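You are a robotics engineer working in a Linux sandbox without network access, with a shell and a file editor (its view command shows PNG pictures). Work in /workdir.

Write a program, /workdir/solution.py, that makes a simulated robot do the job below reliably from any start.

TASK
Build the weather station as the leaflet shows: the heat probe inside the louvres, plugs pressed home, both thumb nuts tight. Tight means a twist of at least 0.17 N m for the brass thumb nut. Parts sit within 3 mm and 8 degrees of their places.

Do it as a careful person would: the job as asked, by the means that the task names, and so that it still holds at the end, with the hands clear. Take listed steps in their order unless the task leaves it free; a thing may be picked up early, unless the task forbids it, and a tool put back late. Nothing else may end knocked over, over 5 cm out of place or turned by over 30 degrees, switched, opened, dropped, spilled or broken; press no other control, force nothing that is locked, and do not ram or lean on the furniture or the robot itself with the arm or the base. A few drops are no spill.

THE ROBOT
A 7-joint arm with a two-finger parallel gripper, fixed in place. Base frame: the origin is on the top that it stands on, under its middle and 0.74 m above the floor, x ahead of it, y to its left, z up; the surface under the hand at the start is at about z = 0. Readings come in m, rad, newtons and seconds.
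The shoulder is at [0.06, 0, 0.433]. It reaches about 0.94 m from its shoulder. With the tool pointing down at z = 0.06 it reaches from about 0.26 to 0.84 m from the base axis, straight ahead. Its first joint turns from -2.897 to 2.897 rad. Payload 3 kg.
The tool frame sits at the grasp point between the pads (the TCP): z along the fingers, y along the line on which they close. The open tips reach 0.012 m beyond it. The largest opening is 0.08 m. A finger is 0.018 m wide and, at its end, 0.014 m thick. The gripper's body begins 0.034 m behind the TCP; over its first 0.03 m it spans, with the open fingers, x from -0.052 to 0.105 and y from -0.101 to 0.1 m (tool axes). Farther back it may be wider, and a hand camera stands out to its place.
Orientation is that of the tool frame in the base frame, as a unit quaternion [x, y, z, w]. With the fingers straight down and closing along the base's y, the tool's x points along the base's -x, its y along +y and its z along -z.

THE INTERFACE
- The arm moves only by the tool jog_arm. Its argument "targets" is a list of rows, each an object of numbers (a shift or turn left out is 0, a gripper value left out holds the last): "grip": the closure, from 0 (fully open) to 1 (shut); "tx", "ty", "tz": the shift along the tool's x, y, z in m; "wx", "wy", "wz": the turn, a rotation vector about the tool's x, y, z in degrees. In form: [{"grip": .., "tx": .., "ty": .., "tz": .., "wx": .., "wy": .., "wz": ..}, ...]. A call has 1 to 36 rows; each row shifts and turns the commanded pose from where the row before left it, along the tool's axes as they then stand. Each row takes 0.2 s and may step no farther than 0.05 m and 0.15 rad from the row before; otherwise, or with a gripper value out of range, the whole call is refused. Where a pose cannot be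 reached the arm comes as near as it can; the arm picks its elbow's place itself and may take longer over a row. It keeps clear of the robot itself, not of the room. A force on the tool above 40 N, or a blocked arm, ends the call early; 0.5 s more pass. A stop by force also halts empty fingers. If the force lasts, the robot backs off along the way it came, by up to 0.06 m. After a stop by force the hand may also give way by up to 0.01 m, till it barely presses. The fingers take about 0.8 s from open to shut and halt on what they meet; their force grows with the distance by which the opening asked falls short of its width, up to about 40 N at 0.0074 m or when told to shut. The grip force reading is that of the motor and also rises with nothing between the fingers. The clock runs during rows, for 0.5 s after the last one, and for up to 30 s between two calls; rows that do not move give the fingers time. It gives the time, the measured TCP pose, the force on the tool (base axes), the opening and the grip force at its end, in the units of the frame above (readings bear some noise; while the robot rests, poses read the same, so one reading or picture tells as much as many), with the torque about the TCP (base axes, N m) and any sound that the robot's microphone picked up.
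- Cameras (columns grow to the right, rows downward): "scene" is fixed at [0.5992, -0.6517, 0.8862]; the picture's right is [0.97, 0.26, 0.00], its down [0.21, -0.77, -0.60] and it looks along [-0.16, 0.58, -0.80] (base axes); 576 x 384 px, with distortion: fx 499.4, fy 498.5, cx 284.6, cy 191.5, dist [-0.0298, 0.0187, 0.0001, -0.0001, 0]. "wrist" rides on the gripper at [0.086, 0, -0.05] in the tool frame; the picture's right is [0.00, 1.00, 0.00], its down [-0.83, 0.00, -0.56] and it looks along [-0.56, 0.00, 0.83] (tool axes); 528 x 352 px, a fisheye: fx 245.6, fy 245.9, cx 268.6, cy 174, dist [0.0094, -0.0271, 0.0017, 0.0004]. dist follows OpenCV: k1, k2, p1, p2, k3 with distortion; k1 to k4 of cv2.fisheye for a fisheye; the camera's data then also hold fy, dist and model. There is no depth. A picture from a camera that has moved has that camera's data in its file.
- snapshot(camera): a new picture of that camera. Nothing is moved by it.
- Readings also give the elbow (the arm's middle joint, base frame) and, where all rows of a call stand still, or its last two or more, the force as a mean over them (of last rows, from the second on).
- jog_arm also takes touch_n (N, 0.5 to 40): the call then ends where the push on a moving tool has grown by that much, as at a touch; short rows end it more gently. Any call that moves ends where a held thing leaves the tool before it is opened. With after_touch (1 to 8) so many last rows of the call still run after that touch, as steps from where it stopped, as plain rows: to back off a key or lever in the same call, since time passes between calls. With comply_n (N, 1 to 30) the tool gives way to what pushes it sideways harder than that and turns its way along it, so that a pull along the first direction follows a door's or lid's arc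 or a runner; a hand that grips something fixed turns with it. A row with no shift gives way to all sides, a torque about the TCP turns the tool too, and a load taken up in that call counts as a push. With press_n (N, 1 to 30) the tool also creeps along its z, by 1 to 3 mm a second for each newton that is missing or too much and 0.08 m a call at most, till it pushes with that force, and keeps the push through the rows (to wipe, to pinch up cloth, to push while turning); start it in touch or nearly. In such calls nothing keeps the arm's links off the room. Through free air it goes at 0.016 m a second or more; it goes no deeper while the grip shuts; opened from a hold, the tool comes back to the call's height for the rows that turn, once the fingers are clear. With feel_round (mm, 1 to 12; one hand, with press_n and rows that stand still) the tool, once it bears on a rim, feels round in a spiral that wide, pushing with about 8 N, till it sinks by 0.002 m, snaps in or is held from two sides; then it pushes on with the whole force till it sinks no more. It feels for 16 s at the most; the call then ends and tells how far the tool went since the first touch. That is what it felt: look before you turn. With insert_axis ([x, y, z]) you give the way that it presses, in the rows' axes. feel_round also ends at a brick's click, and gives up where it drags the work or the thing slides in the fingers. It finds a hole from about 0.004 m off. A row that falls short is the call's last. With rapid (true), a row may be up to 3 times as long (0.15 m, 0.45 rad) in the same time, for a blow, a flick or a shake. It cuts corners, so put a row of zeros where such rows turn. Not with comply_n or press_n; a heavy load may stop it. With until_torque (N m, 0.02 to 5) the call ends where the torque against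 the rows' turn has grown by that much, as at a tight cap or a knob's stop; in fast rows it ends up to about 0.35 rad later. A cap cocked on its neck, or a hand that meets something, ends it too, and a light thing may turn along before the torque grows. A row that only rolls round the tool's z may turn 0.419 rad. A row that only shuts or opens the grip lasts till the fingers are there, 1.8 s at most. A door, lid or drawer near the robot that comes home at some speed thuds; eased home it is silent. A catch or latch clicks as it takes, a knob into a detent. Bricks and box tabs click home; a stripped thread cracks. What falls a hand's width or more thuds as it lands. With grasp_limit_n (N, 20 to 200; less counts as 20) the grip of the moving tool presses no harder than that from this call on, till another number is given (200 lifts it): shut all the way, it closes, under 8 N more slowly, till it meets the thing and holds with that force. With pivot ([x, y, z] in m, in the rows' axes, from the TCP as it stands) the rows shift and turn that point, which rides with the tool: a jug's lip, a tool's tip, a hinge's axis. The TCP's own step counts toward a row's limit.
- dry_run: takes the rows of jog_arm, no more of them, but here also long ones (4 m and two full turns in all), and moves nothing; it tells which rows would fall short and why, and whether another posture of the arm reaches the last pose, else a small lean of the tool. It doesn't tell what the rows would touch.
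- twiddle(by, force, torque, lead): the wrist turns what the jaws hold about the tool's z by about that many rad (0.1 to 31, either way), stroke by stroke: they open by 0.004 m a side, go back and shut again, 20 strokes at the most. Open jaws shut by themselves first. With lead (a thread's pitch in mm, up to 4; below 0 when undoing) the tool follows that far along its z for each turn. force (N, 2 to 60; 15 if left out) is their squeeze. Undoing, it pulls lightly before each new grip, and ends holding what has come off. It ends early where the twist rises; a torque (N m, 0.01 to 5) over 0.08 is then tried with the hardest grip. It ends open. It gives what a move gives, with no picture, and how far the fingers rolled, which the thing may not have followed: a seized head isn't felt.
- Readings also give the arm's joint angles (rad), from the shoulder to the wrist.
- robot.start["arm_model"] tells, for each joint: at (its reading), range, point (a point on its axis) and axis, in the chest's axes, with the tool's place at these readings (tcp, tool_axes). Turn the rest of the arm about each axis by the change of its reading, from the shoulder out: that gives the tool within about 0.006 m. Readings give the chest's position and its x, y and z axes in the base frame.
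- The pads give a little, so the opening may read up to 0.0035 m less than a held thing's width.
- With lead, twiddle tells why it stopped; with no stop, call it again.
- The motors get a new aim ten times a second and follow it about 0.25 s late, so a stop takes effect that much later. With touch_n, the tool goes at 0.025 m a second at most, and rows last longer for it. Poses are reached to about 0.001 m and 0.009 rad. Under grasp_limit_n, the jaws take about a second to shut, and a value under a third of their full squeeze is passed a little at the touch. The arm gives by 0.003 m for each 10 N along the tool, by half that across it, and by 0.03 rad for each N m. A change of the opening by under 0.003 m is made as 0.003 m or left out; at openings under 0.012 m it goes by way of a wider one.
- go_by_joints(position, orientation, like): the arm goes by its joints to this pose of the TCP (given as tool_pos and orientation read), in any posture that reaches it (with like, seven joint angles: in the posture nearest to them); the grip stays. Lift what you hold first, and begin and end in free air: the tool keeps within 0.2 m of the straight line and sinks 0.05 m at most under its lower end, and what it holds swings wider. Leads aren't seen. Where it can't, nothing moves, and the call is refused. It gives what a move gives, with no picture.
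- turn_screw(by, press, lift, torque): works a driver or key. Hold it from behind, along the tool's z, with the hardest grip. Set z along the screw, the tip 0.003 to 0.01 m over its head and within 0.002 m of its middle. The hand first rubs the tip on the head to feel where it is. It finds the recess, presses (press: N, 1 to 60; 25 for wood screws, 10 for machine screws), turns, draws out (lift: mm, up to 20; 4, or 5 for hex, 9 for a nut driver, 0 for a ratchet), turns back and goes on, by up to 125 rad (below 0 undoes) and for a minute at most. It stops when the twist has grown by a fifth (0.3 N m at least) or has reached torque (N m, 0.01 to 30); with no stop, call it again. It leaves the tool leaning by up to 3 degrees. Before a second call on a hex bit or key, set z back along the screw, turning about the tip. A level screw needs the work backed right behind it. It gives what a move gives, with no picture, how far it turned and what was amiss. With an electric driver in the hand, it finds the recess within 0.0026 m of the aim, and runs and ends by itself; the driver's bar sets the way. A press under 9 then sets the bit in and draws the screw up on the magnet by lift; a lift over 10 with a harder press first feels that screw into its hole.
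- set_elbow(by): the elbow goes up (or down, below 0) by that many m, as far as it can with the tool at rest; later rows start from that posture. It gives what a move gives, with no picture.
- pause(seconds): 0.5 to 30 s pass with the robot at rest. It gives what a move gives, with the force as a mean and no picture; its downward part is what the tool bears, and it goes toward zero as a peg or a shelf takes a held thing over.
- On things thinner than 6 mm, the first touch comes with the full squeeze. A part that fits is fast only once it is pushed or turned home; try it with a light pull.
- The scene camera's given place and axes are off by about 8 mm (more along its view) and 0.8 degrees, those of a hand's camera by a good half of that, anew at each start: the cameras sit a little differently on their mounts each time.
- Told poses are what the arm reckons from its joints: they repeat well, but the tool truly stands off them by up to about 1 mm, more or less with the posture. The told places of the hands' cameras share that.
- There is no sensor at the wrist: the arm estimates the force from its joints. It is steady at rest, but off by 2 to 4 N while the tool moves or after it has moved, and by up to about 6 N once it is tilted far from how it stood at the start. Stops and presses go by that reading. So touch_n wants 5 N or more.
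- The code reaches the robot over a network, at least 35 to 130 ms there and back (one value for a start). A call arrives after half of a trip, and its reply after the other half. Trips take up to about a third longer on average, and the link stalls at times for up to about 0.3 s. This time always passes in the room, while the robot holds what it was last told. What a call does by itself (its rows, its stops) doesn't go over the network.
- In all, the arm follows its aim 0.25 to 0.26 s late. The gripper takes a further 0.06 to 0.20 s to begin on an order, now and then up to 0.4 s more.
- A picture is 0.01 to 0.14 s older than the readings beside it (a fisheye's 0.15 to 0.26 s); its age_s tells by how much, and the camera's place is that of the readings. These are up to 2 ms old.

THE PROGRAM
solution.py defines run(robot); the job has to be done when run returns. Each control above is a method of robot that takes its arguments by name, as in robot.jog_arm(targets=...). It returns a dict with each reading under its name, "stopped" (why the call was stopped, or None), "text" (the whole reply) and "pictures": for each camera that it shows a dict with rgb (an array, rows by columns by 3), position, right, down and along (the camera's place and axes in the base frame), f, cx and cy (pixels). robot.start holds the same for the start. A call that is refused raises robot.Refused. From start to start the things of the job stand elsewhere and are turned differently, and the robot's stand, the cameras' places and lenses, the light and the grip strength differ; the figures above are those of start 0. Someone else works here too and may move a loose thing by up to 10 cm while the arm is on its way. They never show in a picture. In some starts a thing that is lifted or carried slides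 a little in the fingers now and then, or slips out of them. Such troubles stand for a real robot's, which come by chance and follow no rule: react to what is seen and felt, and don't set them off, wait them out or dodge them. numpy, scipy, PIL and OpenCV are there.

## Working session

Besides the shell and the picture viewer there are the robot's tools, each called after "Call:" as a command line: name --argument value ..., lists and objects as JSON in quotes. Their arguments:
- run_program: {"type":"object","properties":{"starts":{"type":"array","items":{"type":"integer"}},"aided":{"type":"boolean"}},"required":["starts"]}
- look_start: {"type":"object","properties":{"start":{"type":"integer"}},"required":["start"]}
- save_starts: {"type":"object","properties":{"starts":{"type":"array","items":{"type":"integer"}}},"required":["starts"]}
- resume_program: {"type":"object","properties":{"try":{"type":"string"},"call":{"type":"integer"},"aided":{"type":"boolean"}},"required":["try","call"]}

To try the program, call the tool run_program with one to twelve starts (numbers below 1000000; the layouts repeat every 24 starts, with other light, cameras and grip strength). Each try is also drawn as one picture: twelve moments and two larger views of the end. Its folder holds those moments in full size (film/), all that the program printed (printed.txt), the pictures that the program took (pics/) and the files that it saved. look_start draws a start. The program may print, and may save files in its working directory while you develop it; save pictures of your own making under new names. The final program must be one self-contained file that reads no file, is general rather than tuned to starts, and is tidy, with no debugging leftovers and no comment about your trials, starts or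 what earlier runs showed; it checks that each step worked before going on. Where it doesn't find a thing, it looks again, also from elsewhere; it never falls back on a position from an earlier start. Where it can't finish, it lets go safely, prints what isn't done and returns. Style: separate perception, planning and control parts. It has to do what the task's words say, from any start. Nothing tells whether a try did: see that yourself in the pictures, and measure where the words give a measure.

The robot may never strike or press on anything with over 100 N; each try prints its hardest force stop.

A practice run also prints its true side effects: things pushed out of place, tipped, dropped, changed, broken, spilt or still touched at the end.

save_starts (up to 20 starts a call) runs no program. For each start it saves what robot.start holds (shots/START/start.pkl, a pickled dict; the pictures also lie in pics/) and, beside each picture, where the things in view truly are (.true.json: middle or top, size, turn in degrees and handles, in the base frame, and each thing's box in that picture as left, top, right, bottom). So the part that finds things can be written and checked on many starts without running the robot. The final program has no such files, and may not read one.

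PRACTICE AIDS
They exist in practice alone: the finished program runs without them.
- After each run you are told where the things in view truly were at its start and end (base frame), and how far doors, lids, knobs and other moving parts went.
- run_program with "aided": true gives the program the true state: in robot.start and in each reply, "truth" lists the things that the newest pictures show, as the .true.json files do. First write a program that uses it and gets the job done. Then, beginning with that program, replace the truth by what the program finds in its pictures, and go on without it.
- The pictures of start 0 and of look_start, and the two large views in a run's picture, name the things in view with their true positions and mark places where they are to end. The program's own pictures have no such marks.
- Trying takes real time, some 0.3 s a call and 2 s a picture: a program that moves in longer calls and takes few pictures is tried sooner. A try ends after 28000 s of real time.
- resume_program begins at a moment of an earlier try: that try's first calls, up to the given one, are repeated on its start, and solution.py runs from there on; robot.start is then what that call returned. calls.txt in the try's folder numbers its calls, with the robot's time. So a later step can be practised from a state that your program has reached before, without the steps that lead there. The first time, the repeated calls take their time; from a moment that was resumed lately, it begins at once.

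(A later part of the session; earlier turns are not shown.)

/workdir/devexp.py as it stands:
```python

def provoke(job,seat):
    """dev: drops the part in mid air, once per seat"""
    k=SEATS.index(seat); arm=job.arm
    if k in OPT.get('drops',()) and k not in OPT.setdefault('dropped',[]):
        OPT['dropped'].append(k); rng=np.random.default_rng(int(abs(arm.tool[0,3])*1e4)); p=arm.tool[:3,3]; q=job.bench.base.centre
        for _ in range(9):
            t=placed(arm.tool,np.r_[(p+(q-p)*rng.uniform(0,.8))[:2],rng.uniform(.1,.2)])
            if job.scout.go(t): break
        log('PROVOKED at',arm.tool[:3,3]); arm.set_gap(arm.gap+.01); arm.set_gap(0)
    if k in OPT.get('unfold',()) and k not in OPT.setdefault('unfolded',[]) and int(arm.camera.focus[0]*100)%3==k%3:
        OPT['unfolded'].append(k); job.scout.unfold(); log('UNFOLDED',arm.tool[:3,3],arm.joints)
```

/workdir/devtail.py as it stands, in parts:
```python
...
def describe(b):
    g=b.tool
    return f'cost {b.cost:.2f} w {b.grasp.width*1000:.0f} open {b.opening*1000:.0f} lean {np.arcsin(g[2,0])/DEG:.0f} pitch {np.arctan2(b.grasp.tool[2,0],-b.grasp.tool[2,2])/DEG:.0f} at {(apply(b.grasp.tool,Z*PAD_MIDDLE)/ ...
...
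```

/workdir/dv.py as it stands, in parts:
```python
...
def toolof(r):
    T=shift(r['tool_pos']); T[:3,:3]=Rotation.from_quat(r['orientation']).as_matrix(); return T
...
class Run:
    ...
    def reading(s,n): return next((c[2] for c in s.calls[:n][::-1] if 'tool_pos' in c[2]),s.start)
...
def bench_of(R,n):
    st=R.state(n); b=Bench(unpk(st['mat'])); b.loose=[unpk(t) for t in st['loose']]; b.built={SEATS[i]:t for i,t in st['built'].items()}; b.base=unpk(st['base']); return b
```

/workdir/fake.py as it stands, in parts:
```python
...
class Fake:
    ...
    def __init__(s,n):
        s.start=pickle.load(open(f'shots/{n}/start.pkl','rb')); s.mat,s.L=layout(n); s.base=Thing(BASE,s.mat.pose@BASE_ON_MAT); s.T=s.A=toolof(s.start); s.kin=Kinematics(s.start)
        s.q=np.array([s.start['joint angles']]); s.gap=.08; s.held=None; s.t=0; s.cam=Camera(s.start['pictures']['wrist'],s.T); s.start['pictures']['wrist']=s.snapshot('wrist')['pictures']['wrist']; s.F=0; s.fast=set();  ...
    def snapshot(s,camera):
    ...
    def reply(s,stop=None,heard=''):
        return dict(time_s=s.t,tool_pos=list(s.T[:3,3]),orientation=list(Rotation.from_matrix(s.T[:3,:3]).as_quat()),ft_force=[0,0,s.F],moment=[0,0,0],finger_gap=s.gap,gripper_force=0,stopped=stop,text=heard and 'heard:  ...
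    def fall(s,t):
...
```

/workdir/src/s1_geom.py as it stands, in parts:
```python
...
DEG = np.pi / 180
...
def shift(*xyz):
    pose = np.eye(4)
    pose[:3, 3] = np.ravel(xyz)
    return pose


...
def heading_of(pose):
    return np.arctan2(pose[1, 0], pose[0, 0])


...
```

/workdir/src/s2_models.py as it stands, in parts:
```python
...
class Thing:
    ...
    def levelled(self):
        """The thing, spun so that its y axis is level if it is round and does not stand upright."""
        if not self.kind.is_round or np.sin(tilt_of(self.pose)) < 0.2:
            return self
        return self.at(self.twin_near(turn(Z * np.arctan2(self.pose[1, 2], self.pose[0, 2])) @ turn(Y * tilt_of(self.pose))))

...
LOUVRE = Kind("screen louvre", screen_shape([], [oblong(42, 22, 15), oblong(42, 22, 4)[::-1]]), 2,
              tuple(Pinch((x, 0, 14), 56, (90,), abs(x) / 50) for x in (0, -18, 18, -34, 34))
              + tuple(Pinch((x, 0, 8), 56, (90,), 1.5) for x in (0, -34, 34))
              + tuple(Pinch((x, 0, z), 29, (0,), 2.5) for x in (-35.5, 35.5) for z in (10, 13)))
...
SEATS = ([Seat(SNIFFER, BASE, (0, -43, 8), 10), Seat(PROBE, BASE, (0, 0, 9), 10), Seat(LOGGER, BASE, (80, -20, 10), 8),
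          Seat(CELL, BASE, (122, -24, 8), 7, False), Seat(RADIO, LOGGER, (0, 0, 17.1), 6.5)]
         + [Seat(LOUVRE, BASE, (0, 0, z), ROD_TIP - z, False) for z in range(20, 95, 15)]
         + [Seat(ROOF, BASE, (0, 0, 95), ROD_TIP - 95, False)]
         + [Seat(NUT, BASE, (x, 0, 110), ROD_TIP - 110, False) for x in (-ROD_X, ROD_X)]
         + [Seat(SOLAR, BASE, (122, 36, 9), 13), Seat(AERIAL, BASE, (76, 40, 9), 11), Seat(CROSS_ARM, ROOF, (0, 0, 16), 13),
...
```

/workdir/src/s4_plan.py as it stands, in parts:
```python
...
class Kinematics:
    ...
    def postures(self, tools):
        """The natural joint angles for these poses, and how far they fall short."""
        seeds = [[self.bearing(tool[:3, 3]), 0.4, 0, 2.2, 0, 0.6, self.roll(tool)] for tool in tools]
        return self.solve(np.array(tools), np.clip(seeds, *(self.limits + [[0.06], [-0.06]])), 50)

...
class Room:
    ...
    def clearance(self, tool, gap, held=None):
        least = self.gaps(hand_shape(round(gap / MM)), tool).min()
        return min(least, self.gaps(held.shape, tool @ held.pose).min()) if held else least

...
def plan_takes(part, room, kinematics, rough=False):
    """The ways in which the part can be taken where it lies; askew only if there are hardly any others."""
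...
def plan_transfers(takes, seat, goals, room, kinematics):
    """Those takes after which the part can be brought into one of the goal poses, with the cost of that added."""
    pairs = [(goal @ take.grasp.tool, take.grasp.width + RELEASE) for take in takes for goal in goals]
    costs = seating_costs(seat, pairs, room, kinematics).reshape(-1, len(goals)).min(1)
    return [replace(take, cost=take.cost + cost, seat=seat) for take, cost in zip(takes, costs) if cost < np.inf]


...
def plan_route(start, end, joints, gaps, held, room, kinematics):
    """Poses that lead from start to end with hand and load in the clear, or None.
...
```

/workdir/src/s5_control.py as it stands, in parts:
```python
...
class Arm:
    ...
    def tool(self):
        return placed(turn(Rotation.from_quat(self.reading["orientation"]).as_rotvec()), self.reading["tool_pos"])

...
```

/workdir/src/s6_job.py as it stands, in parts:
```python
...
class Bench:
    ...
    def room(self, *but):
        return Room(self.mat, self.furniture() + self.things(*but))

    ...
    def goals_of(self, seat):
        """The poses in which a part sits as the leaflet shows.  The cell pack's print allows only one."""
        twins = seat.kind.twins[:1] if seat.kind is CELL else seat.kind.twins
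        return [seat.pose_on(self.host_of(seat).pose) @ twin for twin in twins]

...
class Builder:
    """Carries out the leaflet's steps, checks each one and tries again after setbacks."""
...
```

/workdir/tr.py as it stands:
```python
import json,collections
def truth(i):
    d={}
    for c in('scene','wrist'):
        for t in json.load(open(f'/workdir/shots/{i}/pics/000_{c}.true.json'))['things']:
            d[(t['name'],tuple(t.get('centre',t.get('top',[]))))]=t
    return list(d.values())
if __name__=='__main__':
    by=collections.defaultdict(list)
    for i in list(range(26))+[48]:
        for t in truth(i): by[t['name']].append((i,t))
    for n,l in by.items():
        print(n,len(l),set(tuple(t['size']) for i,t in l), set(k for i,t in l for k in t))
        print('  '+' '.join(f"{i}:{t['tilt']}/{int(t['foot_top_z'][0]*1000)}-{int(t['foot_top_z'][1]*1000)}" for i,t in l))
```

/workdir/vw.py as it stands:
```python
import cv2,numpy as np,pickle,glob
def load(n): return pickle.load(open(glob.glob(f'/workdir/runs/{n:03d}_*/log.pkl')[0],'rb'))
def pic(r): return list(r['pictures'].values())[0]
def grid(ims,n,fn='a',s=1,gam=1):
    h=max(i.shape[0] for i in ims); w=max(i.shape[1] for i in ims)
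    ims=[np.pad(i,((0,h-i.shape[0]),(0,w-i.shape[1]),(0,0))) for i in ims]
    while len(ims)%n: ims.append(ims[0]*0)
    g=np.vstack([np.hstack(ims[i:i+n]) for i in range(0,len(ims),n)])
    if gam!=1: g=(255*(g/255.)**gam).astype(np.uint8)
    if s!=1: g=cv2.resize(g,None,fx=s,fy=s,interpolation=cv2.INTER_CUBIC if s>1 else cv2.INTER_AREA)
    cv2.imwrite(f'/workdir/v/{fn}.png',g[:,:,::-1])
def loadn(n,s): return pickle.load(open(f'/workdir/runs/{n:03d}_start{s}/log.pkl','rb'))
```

```bash
cd /workdir && cat > t92.py <<'EOF'
from fake import *
import dv
Q=Run(23,162); R=Fake(18); b=bench_of(Q,403); r=Q.reading(420); R.T=R.A=toolof(r); R.q=np.array([r['joint angles']]); R.gap=r['finger_gap']
B=Builder(R); B.scout.bench=b; B.arm.reading=R.reply(); K=B.kinematics; seat=SEATS[9]
part=[p for p in b.loose if p.kind is LOUVRE][0]; part.pose=part.levelled().pose; room=b.room(part)
print(part.centre,heading_of(part.pose)/DEG,K.limits)
takes=plan_takes(part,room,K); opts=plan_transfers(takes,seat,b.goals_of(seat),room,K)
for t in takes: print('T',describe(t),K.postures([t.tool])[0][0].round(2))
for t in opts:
    e=shift(-t.tool[:3,2]*.045)@t.tool
    print(describe(t),K.postures([t.tool])[0][0].round(2),K.postures([e]),b.room().clearance(e,t.opening),bool(plan_route(R.T,e,R.q[0],(t.opening,t.opening),None,b.room(),K)))
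EOF
python t92.py; cat fake.py
```

```text
[0.43 0.32 0.01] 75.47373081381129 [[-2.86 -1.73 -2.86  0.1  -2.86 -0.58 -3.65]
 [ 2.86  1.73  2.86  3.04  2.86  3.12  2.08]]
"""offline stand-in robot: python fake.py START [key=value]; quick=1 skips survey; drop=N drops part at Nth carry; move=N shoves part"""
from dv import *
import dv
exec(compile(open('devexp.py').read(),'devexp.py','exec'),dv.__dict__)
INK=np.vstack([np.linspace(a,b,9) for k in CELL_PRINT for a,b in zip(k,k[1:])])
def layout(s):
    T=[]
    for u in sum([tr.truth(int(d.split('/')[-1])) for d in glob.glob('shots/*') if int(d.split('/')[-1])%24==s%24],[])+sum([d['T'] for d in pickle.load(open('surv.pkl','rb')) if d['s']==s%24],[]):
        if u['name'] in NAMES and 'centre' in u and not any(v['name']==u['name'] and norm(np.subtract(v['centre'],u['centre']))<.02 for v in T): T.append(u)
    mat=Thing(MAT,tframe(T)@shift(-0.15,0.115,0)); L=[unpk(f) for f in pickle.load(open('found.pkl','rb')).get(s%24,[]) if f[0] in ('solar panel',) or f[0] in('logger board',) ]
    L+=[tthing(u) for u in T if NAMES[u['name']] not in [l.kind for l in L]]
    for k,at in ((AERIAL,(90,-122,7)),(SOLAR,(280,-5,7)),(NUT,(0,-115,6)),(NUT,(-90,-115,6)),(LOUVRE,(-278,-10,6)),(LOUVRE,(-278,-105,6))):
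        if sum(l.kind is k for l in L)<sum(q.kind is k for q in SEATS): L.append(Thing(k,mat.pose@shift(np.array(at)*MM)))
    return mat,L
class Fake:
    offline=True
    class Refused(Exception): pass
    def __init__(s,n):
        s.start=pickle.load(open(f'shots/{n}/start.pkl','rb')); s.mat,s.L=layout(n); s.base=Thing(BASE,s.mat.pose@BASE_ON_MAT); s.T=s.A=toolof(s.start); s.kin=Kinematics(s.start)
        s.q=np.array([s.start['joint angles']]); s.gap=.08; s.held=None; s.t=0; s.cam=Camera(s.start['pictures']['wrist'],s.T); s.start['pictures']['wrist']=s.snapshot('wrist')['pictures']['wrist']; s.F=0; s.fast=set(); s.carries=0; s.rng=np.random.default_rng(OPT.get('seed',0)); s.turns={}
    def snapshot(s,camera):
        C=s.T@s.cam.mount; rays=s.cam.rays; zb=np.full(rays.shape[:2],9.); im=np.zeros(rays.shape,np.float32)+PAINTS['table'][:3]; g=s.gap/MM
        pads=Shape([box(p,17.5,o-i,-5,11.1,(0,sd*(g+i+o)/2)) for sd in(-1,1) for p,i,o in(("black",0,8.9),("white",8.9,14.1))])
        for sh,P in [(t.shape,t.pose) for t in s.L+[s.mat,s.base,Thing(HOLDERS,s.mat.pose)]]+[(pads,s.T)]:
            V=inverse(P)@C; e=V[:3,3]
            for so in sh.solids:
                c=apply(inverse(V),so.centre); m=np.nonzero(rays@np.float32(unit(c))>(np.sqrt(1-(so.radius/norm(c))**2) if so.radius<norm(c) else -1)); r=rays[m]@np.float32(V[:3,:3].T)
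                rate=r@np.float32(so.normals.T); re_=np.float32(so.offsets-so.normals@e)/(rate+1e-12); en=np.where(rate<0,re_,0); f=en.argmax(1); en=en.max(1,initial=0); ok=(en<np.where(rate>0,re_,9).min(1))&(en<zb[m])&(en>0)
                col=np.outer(0.8+0.2*(so.normals[f]@P[2,:3]),PAINTS[so.paint][:3]); hit=e+r*en[:,None]
                for rim in sh.rims: col[np.all((hit>rim.min(0)-1e-4)&(hit<rim.max(0)+1e-4),1)&(norm(hit-rim.mean(0))<norm(rim[0]-rim.mean(0)))]*=.4
                if sh is CELL.shape and len(hit): col[cKDTree(np.c_[INK,np.full(len(INK),22)]*MM).query(hit)[0]<.001]=200
                m=(m[0][ok],m[1][ok]); zb[m]=en[ok]; im[m]=col[ok]
        d=dict(s.start['pictures']['wrist'],rgb=np.uint8(np.clip(blurred(im,.8)+np.random.randn(*im.shape)*1.5,0,255)),position=C[:3,3],right=C[:3,0],down=C[:3,1],along=C[:3,2])
        return dict(pictures={'wrist':d},text='',stopped=None)
    def seat(s,t):
        for q in SEATS+PARKINGS:
            if q.kind is t.kind:
                P=q.pose_on(s.base.pose if q.host is BASE else s.mat.pose if q.host is HOLDERS else [l for l in s.L if l.kind is q.host][0].pose)
                if norm(P[:2,3]-t.pose[:2,3])<.0025 and not any(l is not t and norm(l.pose[:3,3]-P[:3,3])<.003 for l in s.L): return q,P[2,3]+(t.kind is NUT)*max(.005-s.turns.get(t,0)/6283,0)
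        return None,None
    def reply(s,stop=None,heard=''):
        return dict(time_s=s.t,tool_pos=list(s.T[:3,3]),orientation=list(Rotation.from_matrix(s.T[:3,:3]).as_quat()),ft_force=[0,0,s.F],moment=[0,0,0],finger_gap=s.gap,gripper_force=0,stopped=stop,text=heard and 'heard: '+heard,pictures={},**{'joint angles':list(s.q[0])})
    def fall(s,t):
        R=sum([t.kind.rests[g] for g in('upright','stable')],[])
        while 1:
            t.pose=placed(turn(Z*s.rng.uniform(0,7))@R[s.rng.integers(len(R))],t.pose[:3,3]+s.rng.normal(size=3)*.02); t.pose[2,3]-=height_over_ground(t,s.mat)
            if not overlap(t,[l for l in s.L+[s.base] if l is not t]): break
        print('  FAKE: dropped',t.kind.name,t.centre,tilt_of(t.pose)/DEG)
    def jog_arm(s,targets,touch_n=40,until_torque=None,press_n=None,**o):
        assert 1<=len(targets)<=36; heard=''; import json; json.dumps([targets,o])
        for r in targets:
            v=np.array([r.get(k,0) for k in('tx','ty','tz','wx','wy','wz')],float); v[3:]*=DEG; assert norm(v[:3])<=.05 and norm(v[3:])<=(.15 if np.any(v[:5]) else .419),r
            s.t+=.2; s.A=s.A@shift(v[:3])@turn(v[3:]); s.T=s.A; s.q,sh=s.kin.solve(s.T[None],s.q,25); s.F=0
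            if sh[0]>.003: print('  FAKE: short',sh)
            if 'grip' in r:
                g=.08*(1-r['grip'])
                if s.held and g>s.gap+.001:
                    t=s.held[0]; s.held=None; q,z=s.seat(t); t.pose[2,3]=z if q else t.pose[2,3]-height_over_ground(t,s.mat)
                if not s.held:
                    for t in s.L:
                        c=apply(inverse(s.T)@t.pose,t.shape.cloud); c=c[(abs(c[:,0])<.009)&(c[:,2]>-.005)&(c[:,2]<.011)&(abs(c[:,1])<s.gap/2+.001),1]
                        if len(c) and np.ptp(c)>g: g=np.ptp(c)-.0007; s.held=(t,shift(0,-(c.max()+c.min())/2,0)@inverse(s.T)@t.pose); s.carries+=1; s.way=0; break
                    s.gap=g
            if s.held:
                t=s.held[0]; t.pose=s.T@s.held[1]; q,z=s.seat(t); s.way+=norm(v[:3])
                if q and (t.pose[2,3]<z or t in s.fast):
                    s.F=(z-t.pose[2,3])*3200; s.T=shift(Z*(z-t.pose[2,3]))@s.T; t.pose[2,3]=z
                    if q.plug and t not in s.fast and s.F>12: s.fast.add(t); heard='snap'
                    if abs(s.F)>touch_n: s.A=s.T; return s.reply('changed by',heard)
                if q and t.kind is NUT and t.pose[2,3]<z+.002:
                    s.turns[t]=s.turns.get(t,0)+v[5]
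                    if s.turns[t]>31.4 and until_torque: return s.reply('the torque rose')
                if s.carries in np.ravel(OPT.get('drop',-1)) and s.way>.12: s.fall(t); s.held=None; s.gap=0; return s.reply('the held thing left the tool','thud')
        return s.reply(None,heard)
    def twiddle(s,**k): s.held=None; return s.reply('twist')
    def set_elbow(s,by):
        for _ in range(30):
            q=s.q.copy(); q[0,2]*=.9; q,sh=s.kin.solve(s.T[None],q,25)
            if sh[0]<.001 and abs(s.q[0,2])>.35: s.q=q
        return s.reply()
    def go_by_joints(s,position,orientation,like):
        import json; json.dumps([position,orientation,like]); s.T=s.A=toolof(dict(tool_pos=position,orientation=orientation)); s.q,sh=s.kin.solve(s.T[None],np.array([like]),25); print('  FAKE: by joints',sh); return s.reply()
    def pause(s,seconds): return s.reply()
if __name__=='__main__':
    OPT.update({a.split('=')[0]:eval(a.split('=')[1]) for a in sys.argv[2:]}); R=Fake(int(sys.argv[1]))
    if 'quick' in OPT:
        built={}
        for i,q in enumerate(SEATS[:OPT['quick']]):
            t=[l for l in R.L if l.kind is q.kind and l not in built.values()][0]; t.pose=q.pose_on(R.base.pose if q.host is BASE else [l for l in R.L if l.kind is q.host][0].pose); built[i]=t
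        OPT['state']=base64.b64encode(pickle.dumps(dict(mat=pk(R.mat),base=pk(R.base),loose=[pk(t) for t in R.L if t not in built.values()],built={i:inverse(R.base.pose)@t.pose for i,t in built.items()},mount=R.cam.mount,told=R.cam.mount,gains=R.cam.gains)))
    for k in np.ravel(OPT.get('move',[])):
        t=[l for l in R.L if l.kind is SEATS[k].kind][0]; P=t.pose
        while t.pose is P or overlap(t,[l for l in R.L+[R.base] if l is not t]): t.pose=shift(*unit(R.rng.normal(size=2))*.09,0)@P; t.pose[2,3]-=height_over_ground(t,R.mat)
    if OPT.get('blind'):
        def near(kind,p): return min([l for l in R.L if l.kind is kind],key=lambda l:norm(l.centre-p))
        Scout.picture=lambda s:1; Scout.track_station=lambda s,p,roam=0:bool(p); Scout.locate_seat=lambda s,seat,goal,p:goal; Scout.locate_held=lambda s,p:True; Scout.is_seated=lambda s,seat,p:True
        def search(s,kind,place,distance,reach):
            P=s.look(place,(-50,62,distance),(5,90,distance),(60,62,distance)); t=near(kind,place); return (1,t.at(t.pose.copy())) if P else (0,None)
        Scout.search=search
        def confirm(s,part,p): part.pose=near(part.kind,part.centre).twin_near(part.pose)
        Builder.confirm=confirm
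        def mn(seated,p,o): t=near(NUT,seated.centre); return t.at(placed(t.pose,np.r_[t.pose[:2,3],R.seat(t)[1]]))
        dv.measure_nut=mn
    run(R)
```

```bash
cd /workdir && sed -i 's/K=B.kinematics;/K=Kinematics(Q.start);/' t92.py && sed -i 's/^print(part.centre/print([(p.kind.name,p.centre) for p in b.loose if norm(p.centre-part.centre)<.15],tilt_of(part.pose)\/DEG,K.shoulder,part.centre/' t92.py && python t92.py; grep -n "louvre" runs/023_start162/log.txt | head -20 | cut -c1-160
```

```text
[('screen louvre', array([0.43, 0.32, 0.01]))] 0.3791198434364294 [0.06 0.   0.43] [0.43 0.32 0.01] 75.47373081381129 [[-2.86 -1.73 -2.86  0.1  -2.86 -0.58 -3.65]
 [ 2.86  1.73  2.86  3.04  2.86  3.12  2.08]]
110:190 350s ===== 5 screen louvre real 796 cpu 75
128:218 401s ===== 6 screen louvre real 875 cpu 83
144:245 446s ===== 7 screen louvre real 954 cpu 89
148:255 468s search screen louvre [0.4 0.26 0.] 0.26 0.77 [0.43 0.32 0.01] 
149:261 484s search screen louvre [0.43 0.32 0.01] 0.19 0.89 [0.43 0.32 0.01] 
226:375 719s ===== 8 screen louvre real 1500 cpu 128
242:402 767s ===== 9 screen louvre real 1588 cpu 136
270:490 1042s find 0.66 screen louvre 0.69 
304:592 1377s find 0.66 screen louvre 0.71 
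```

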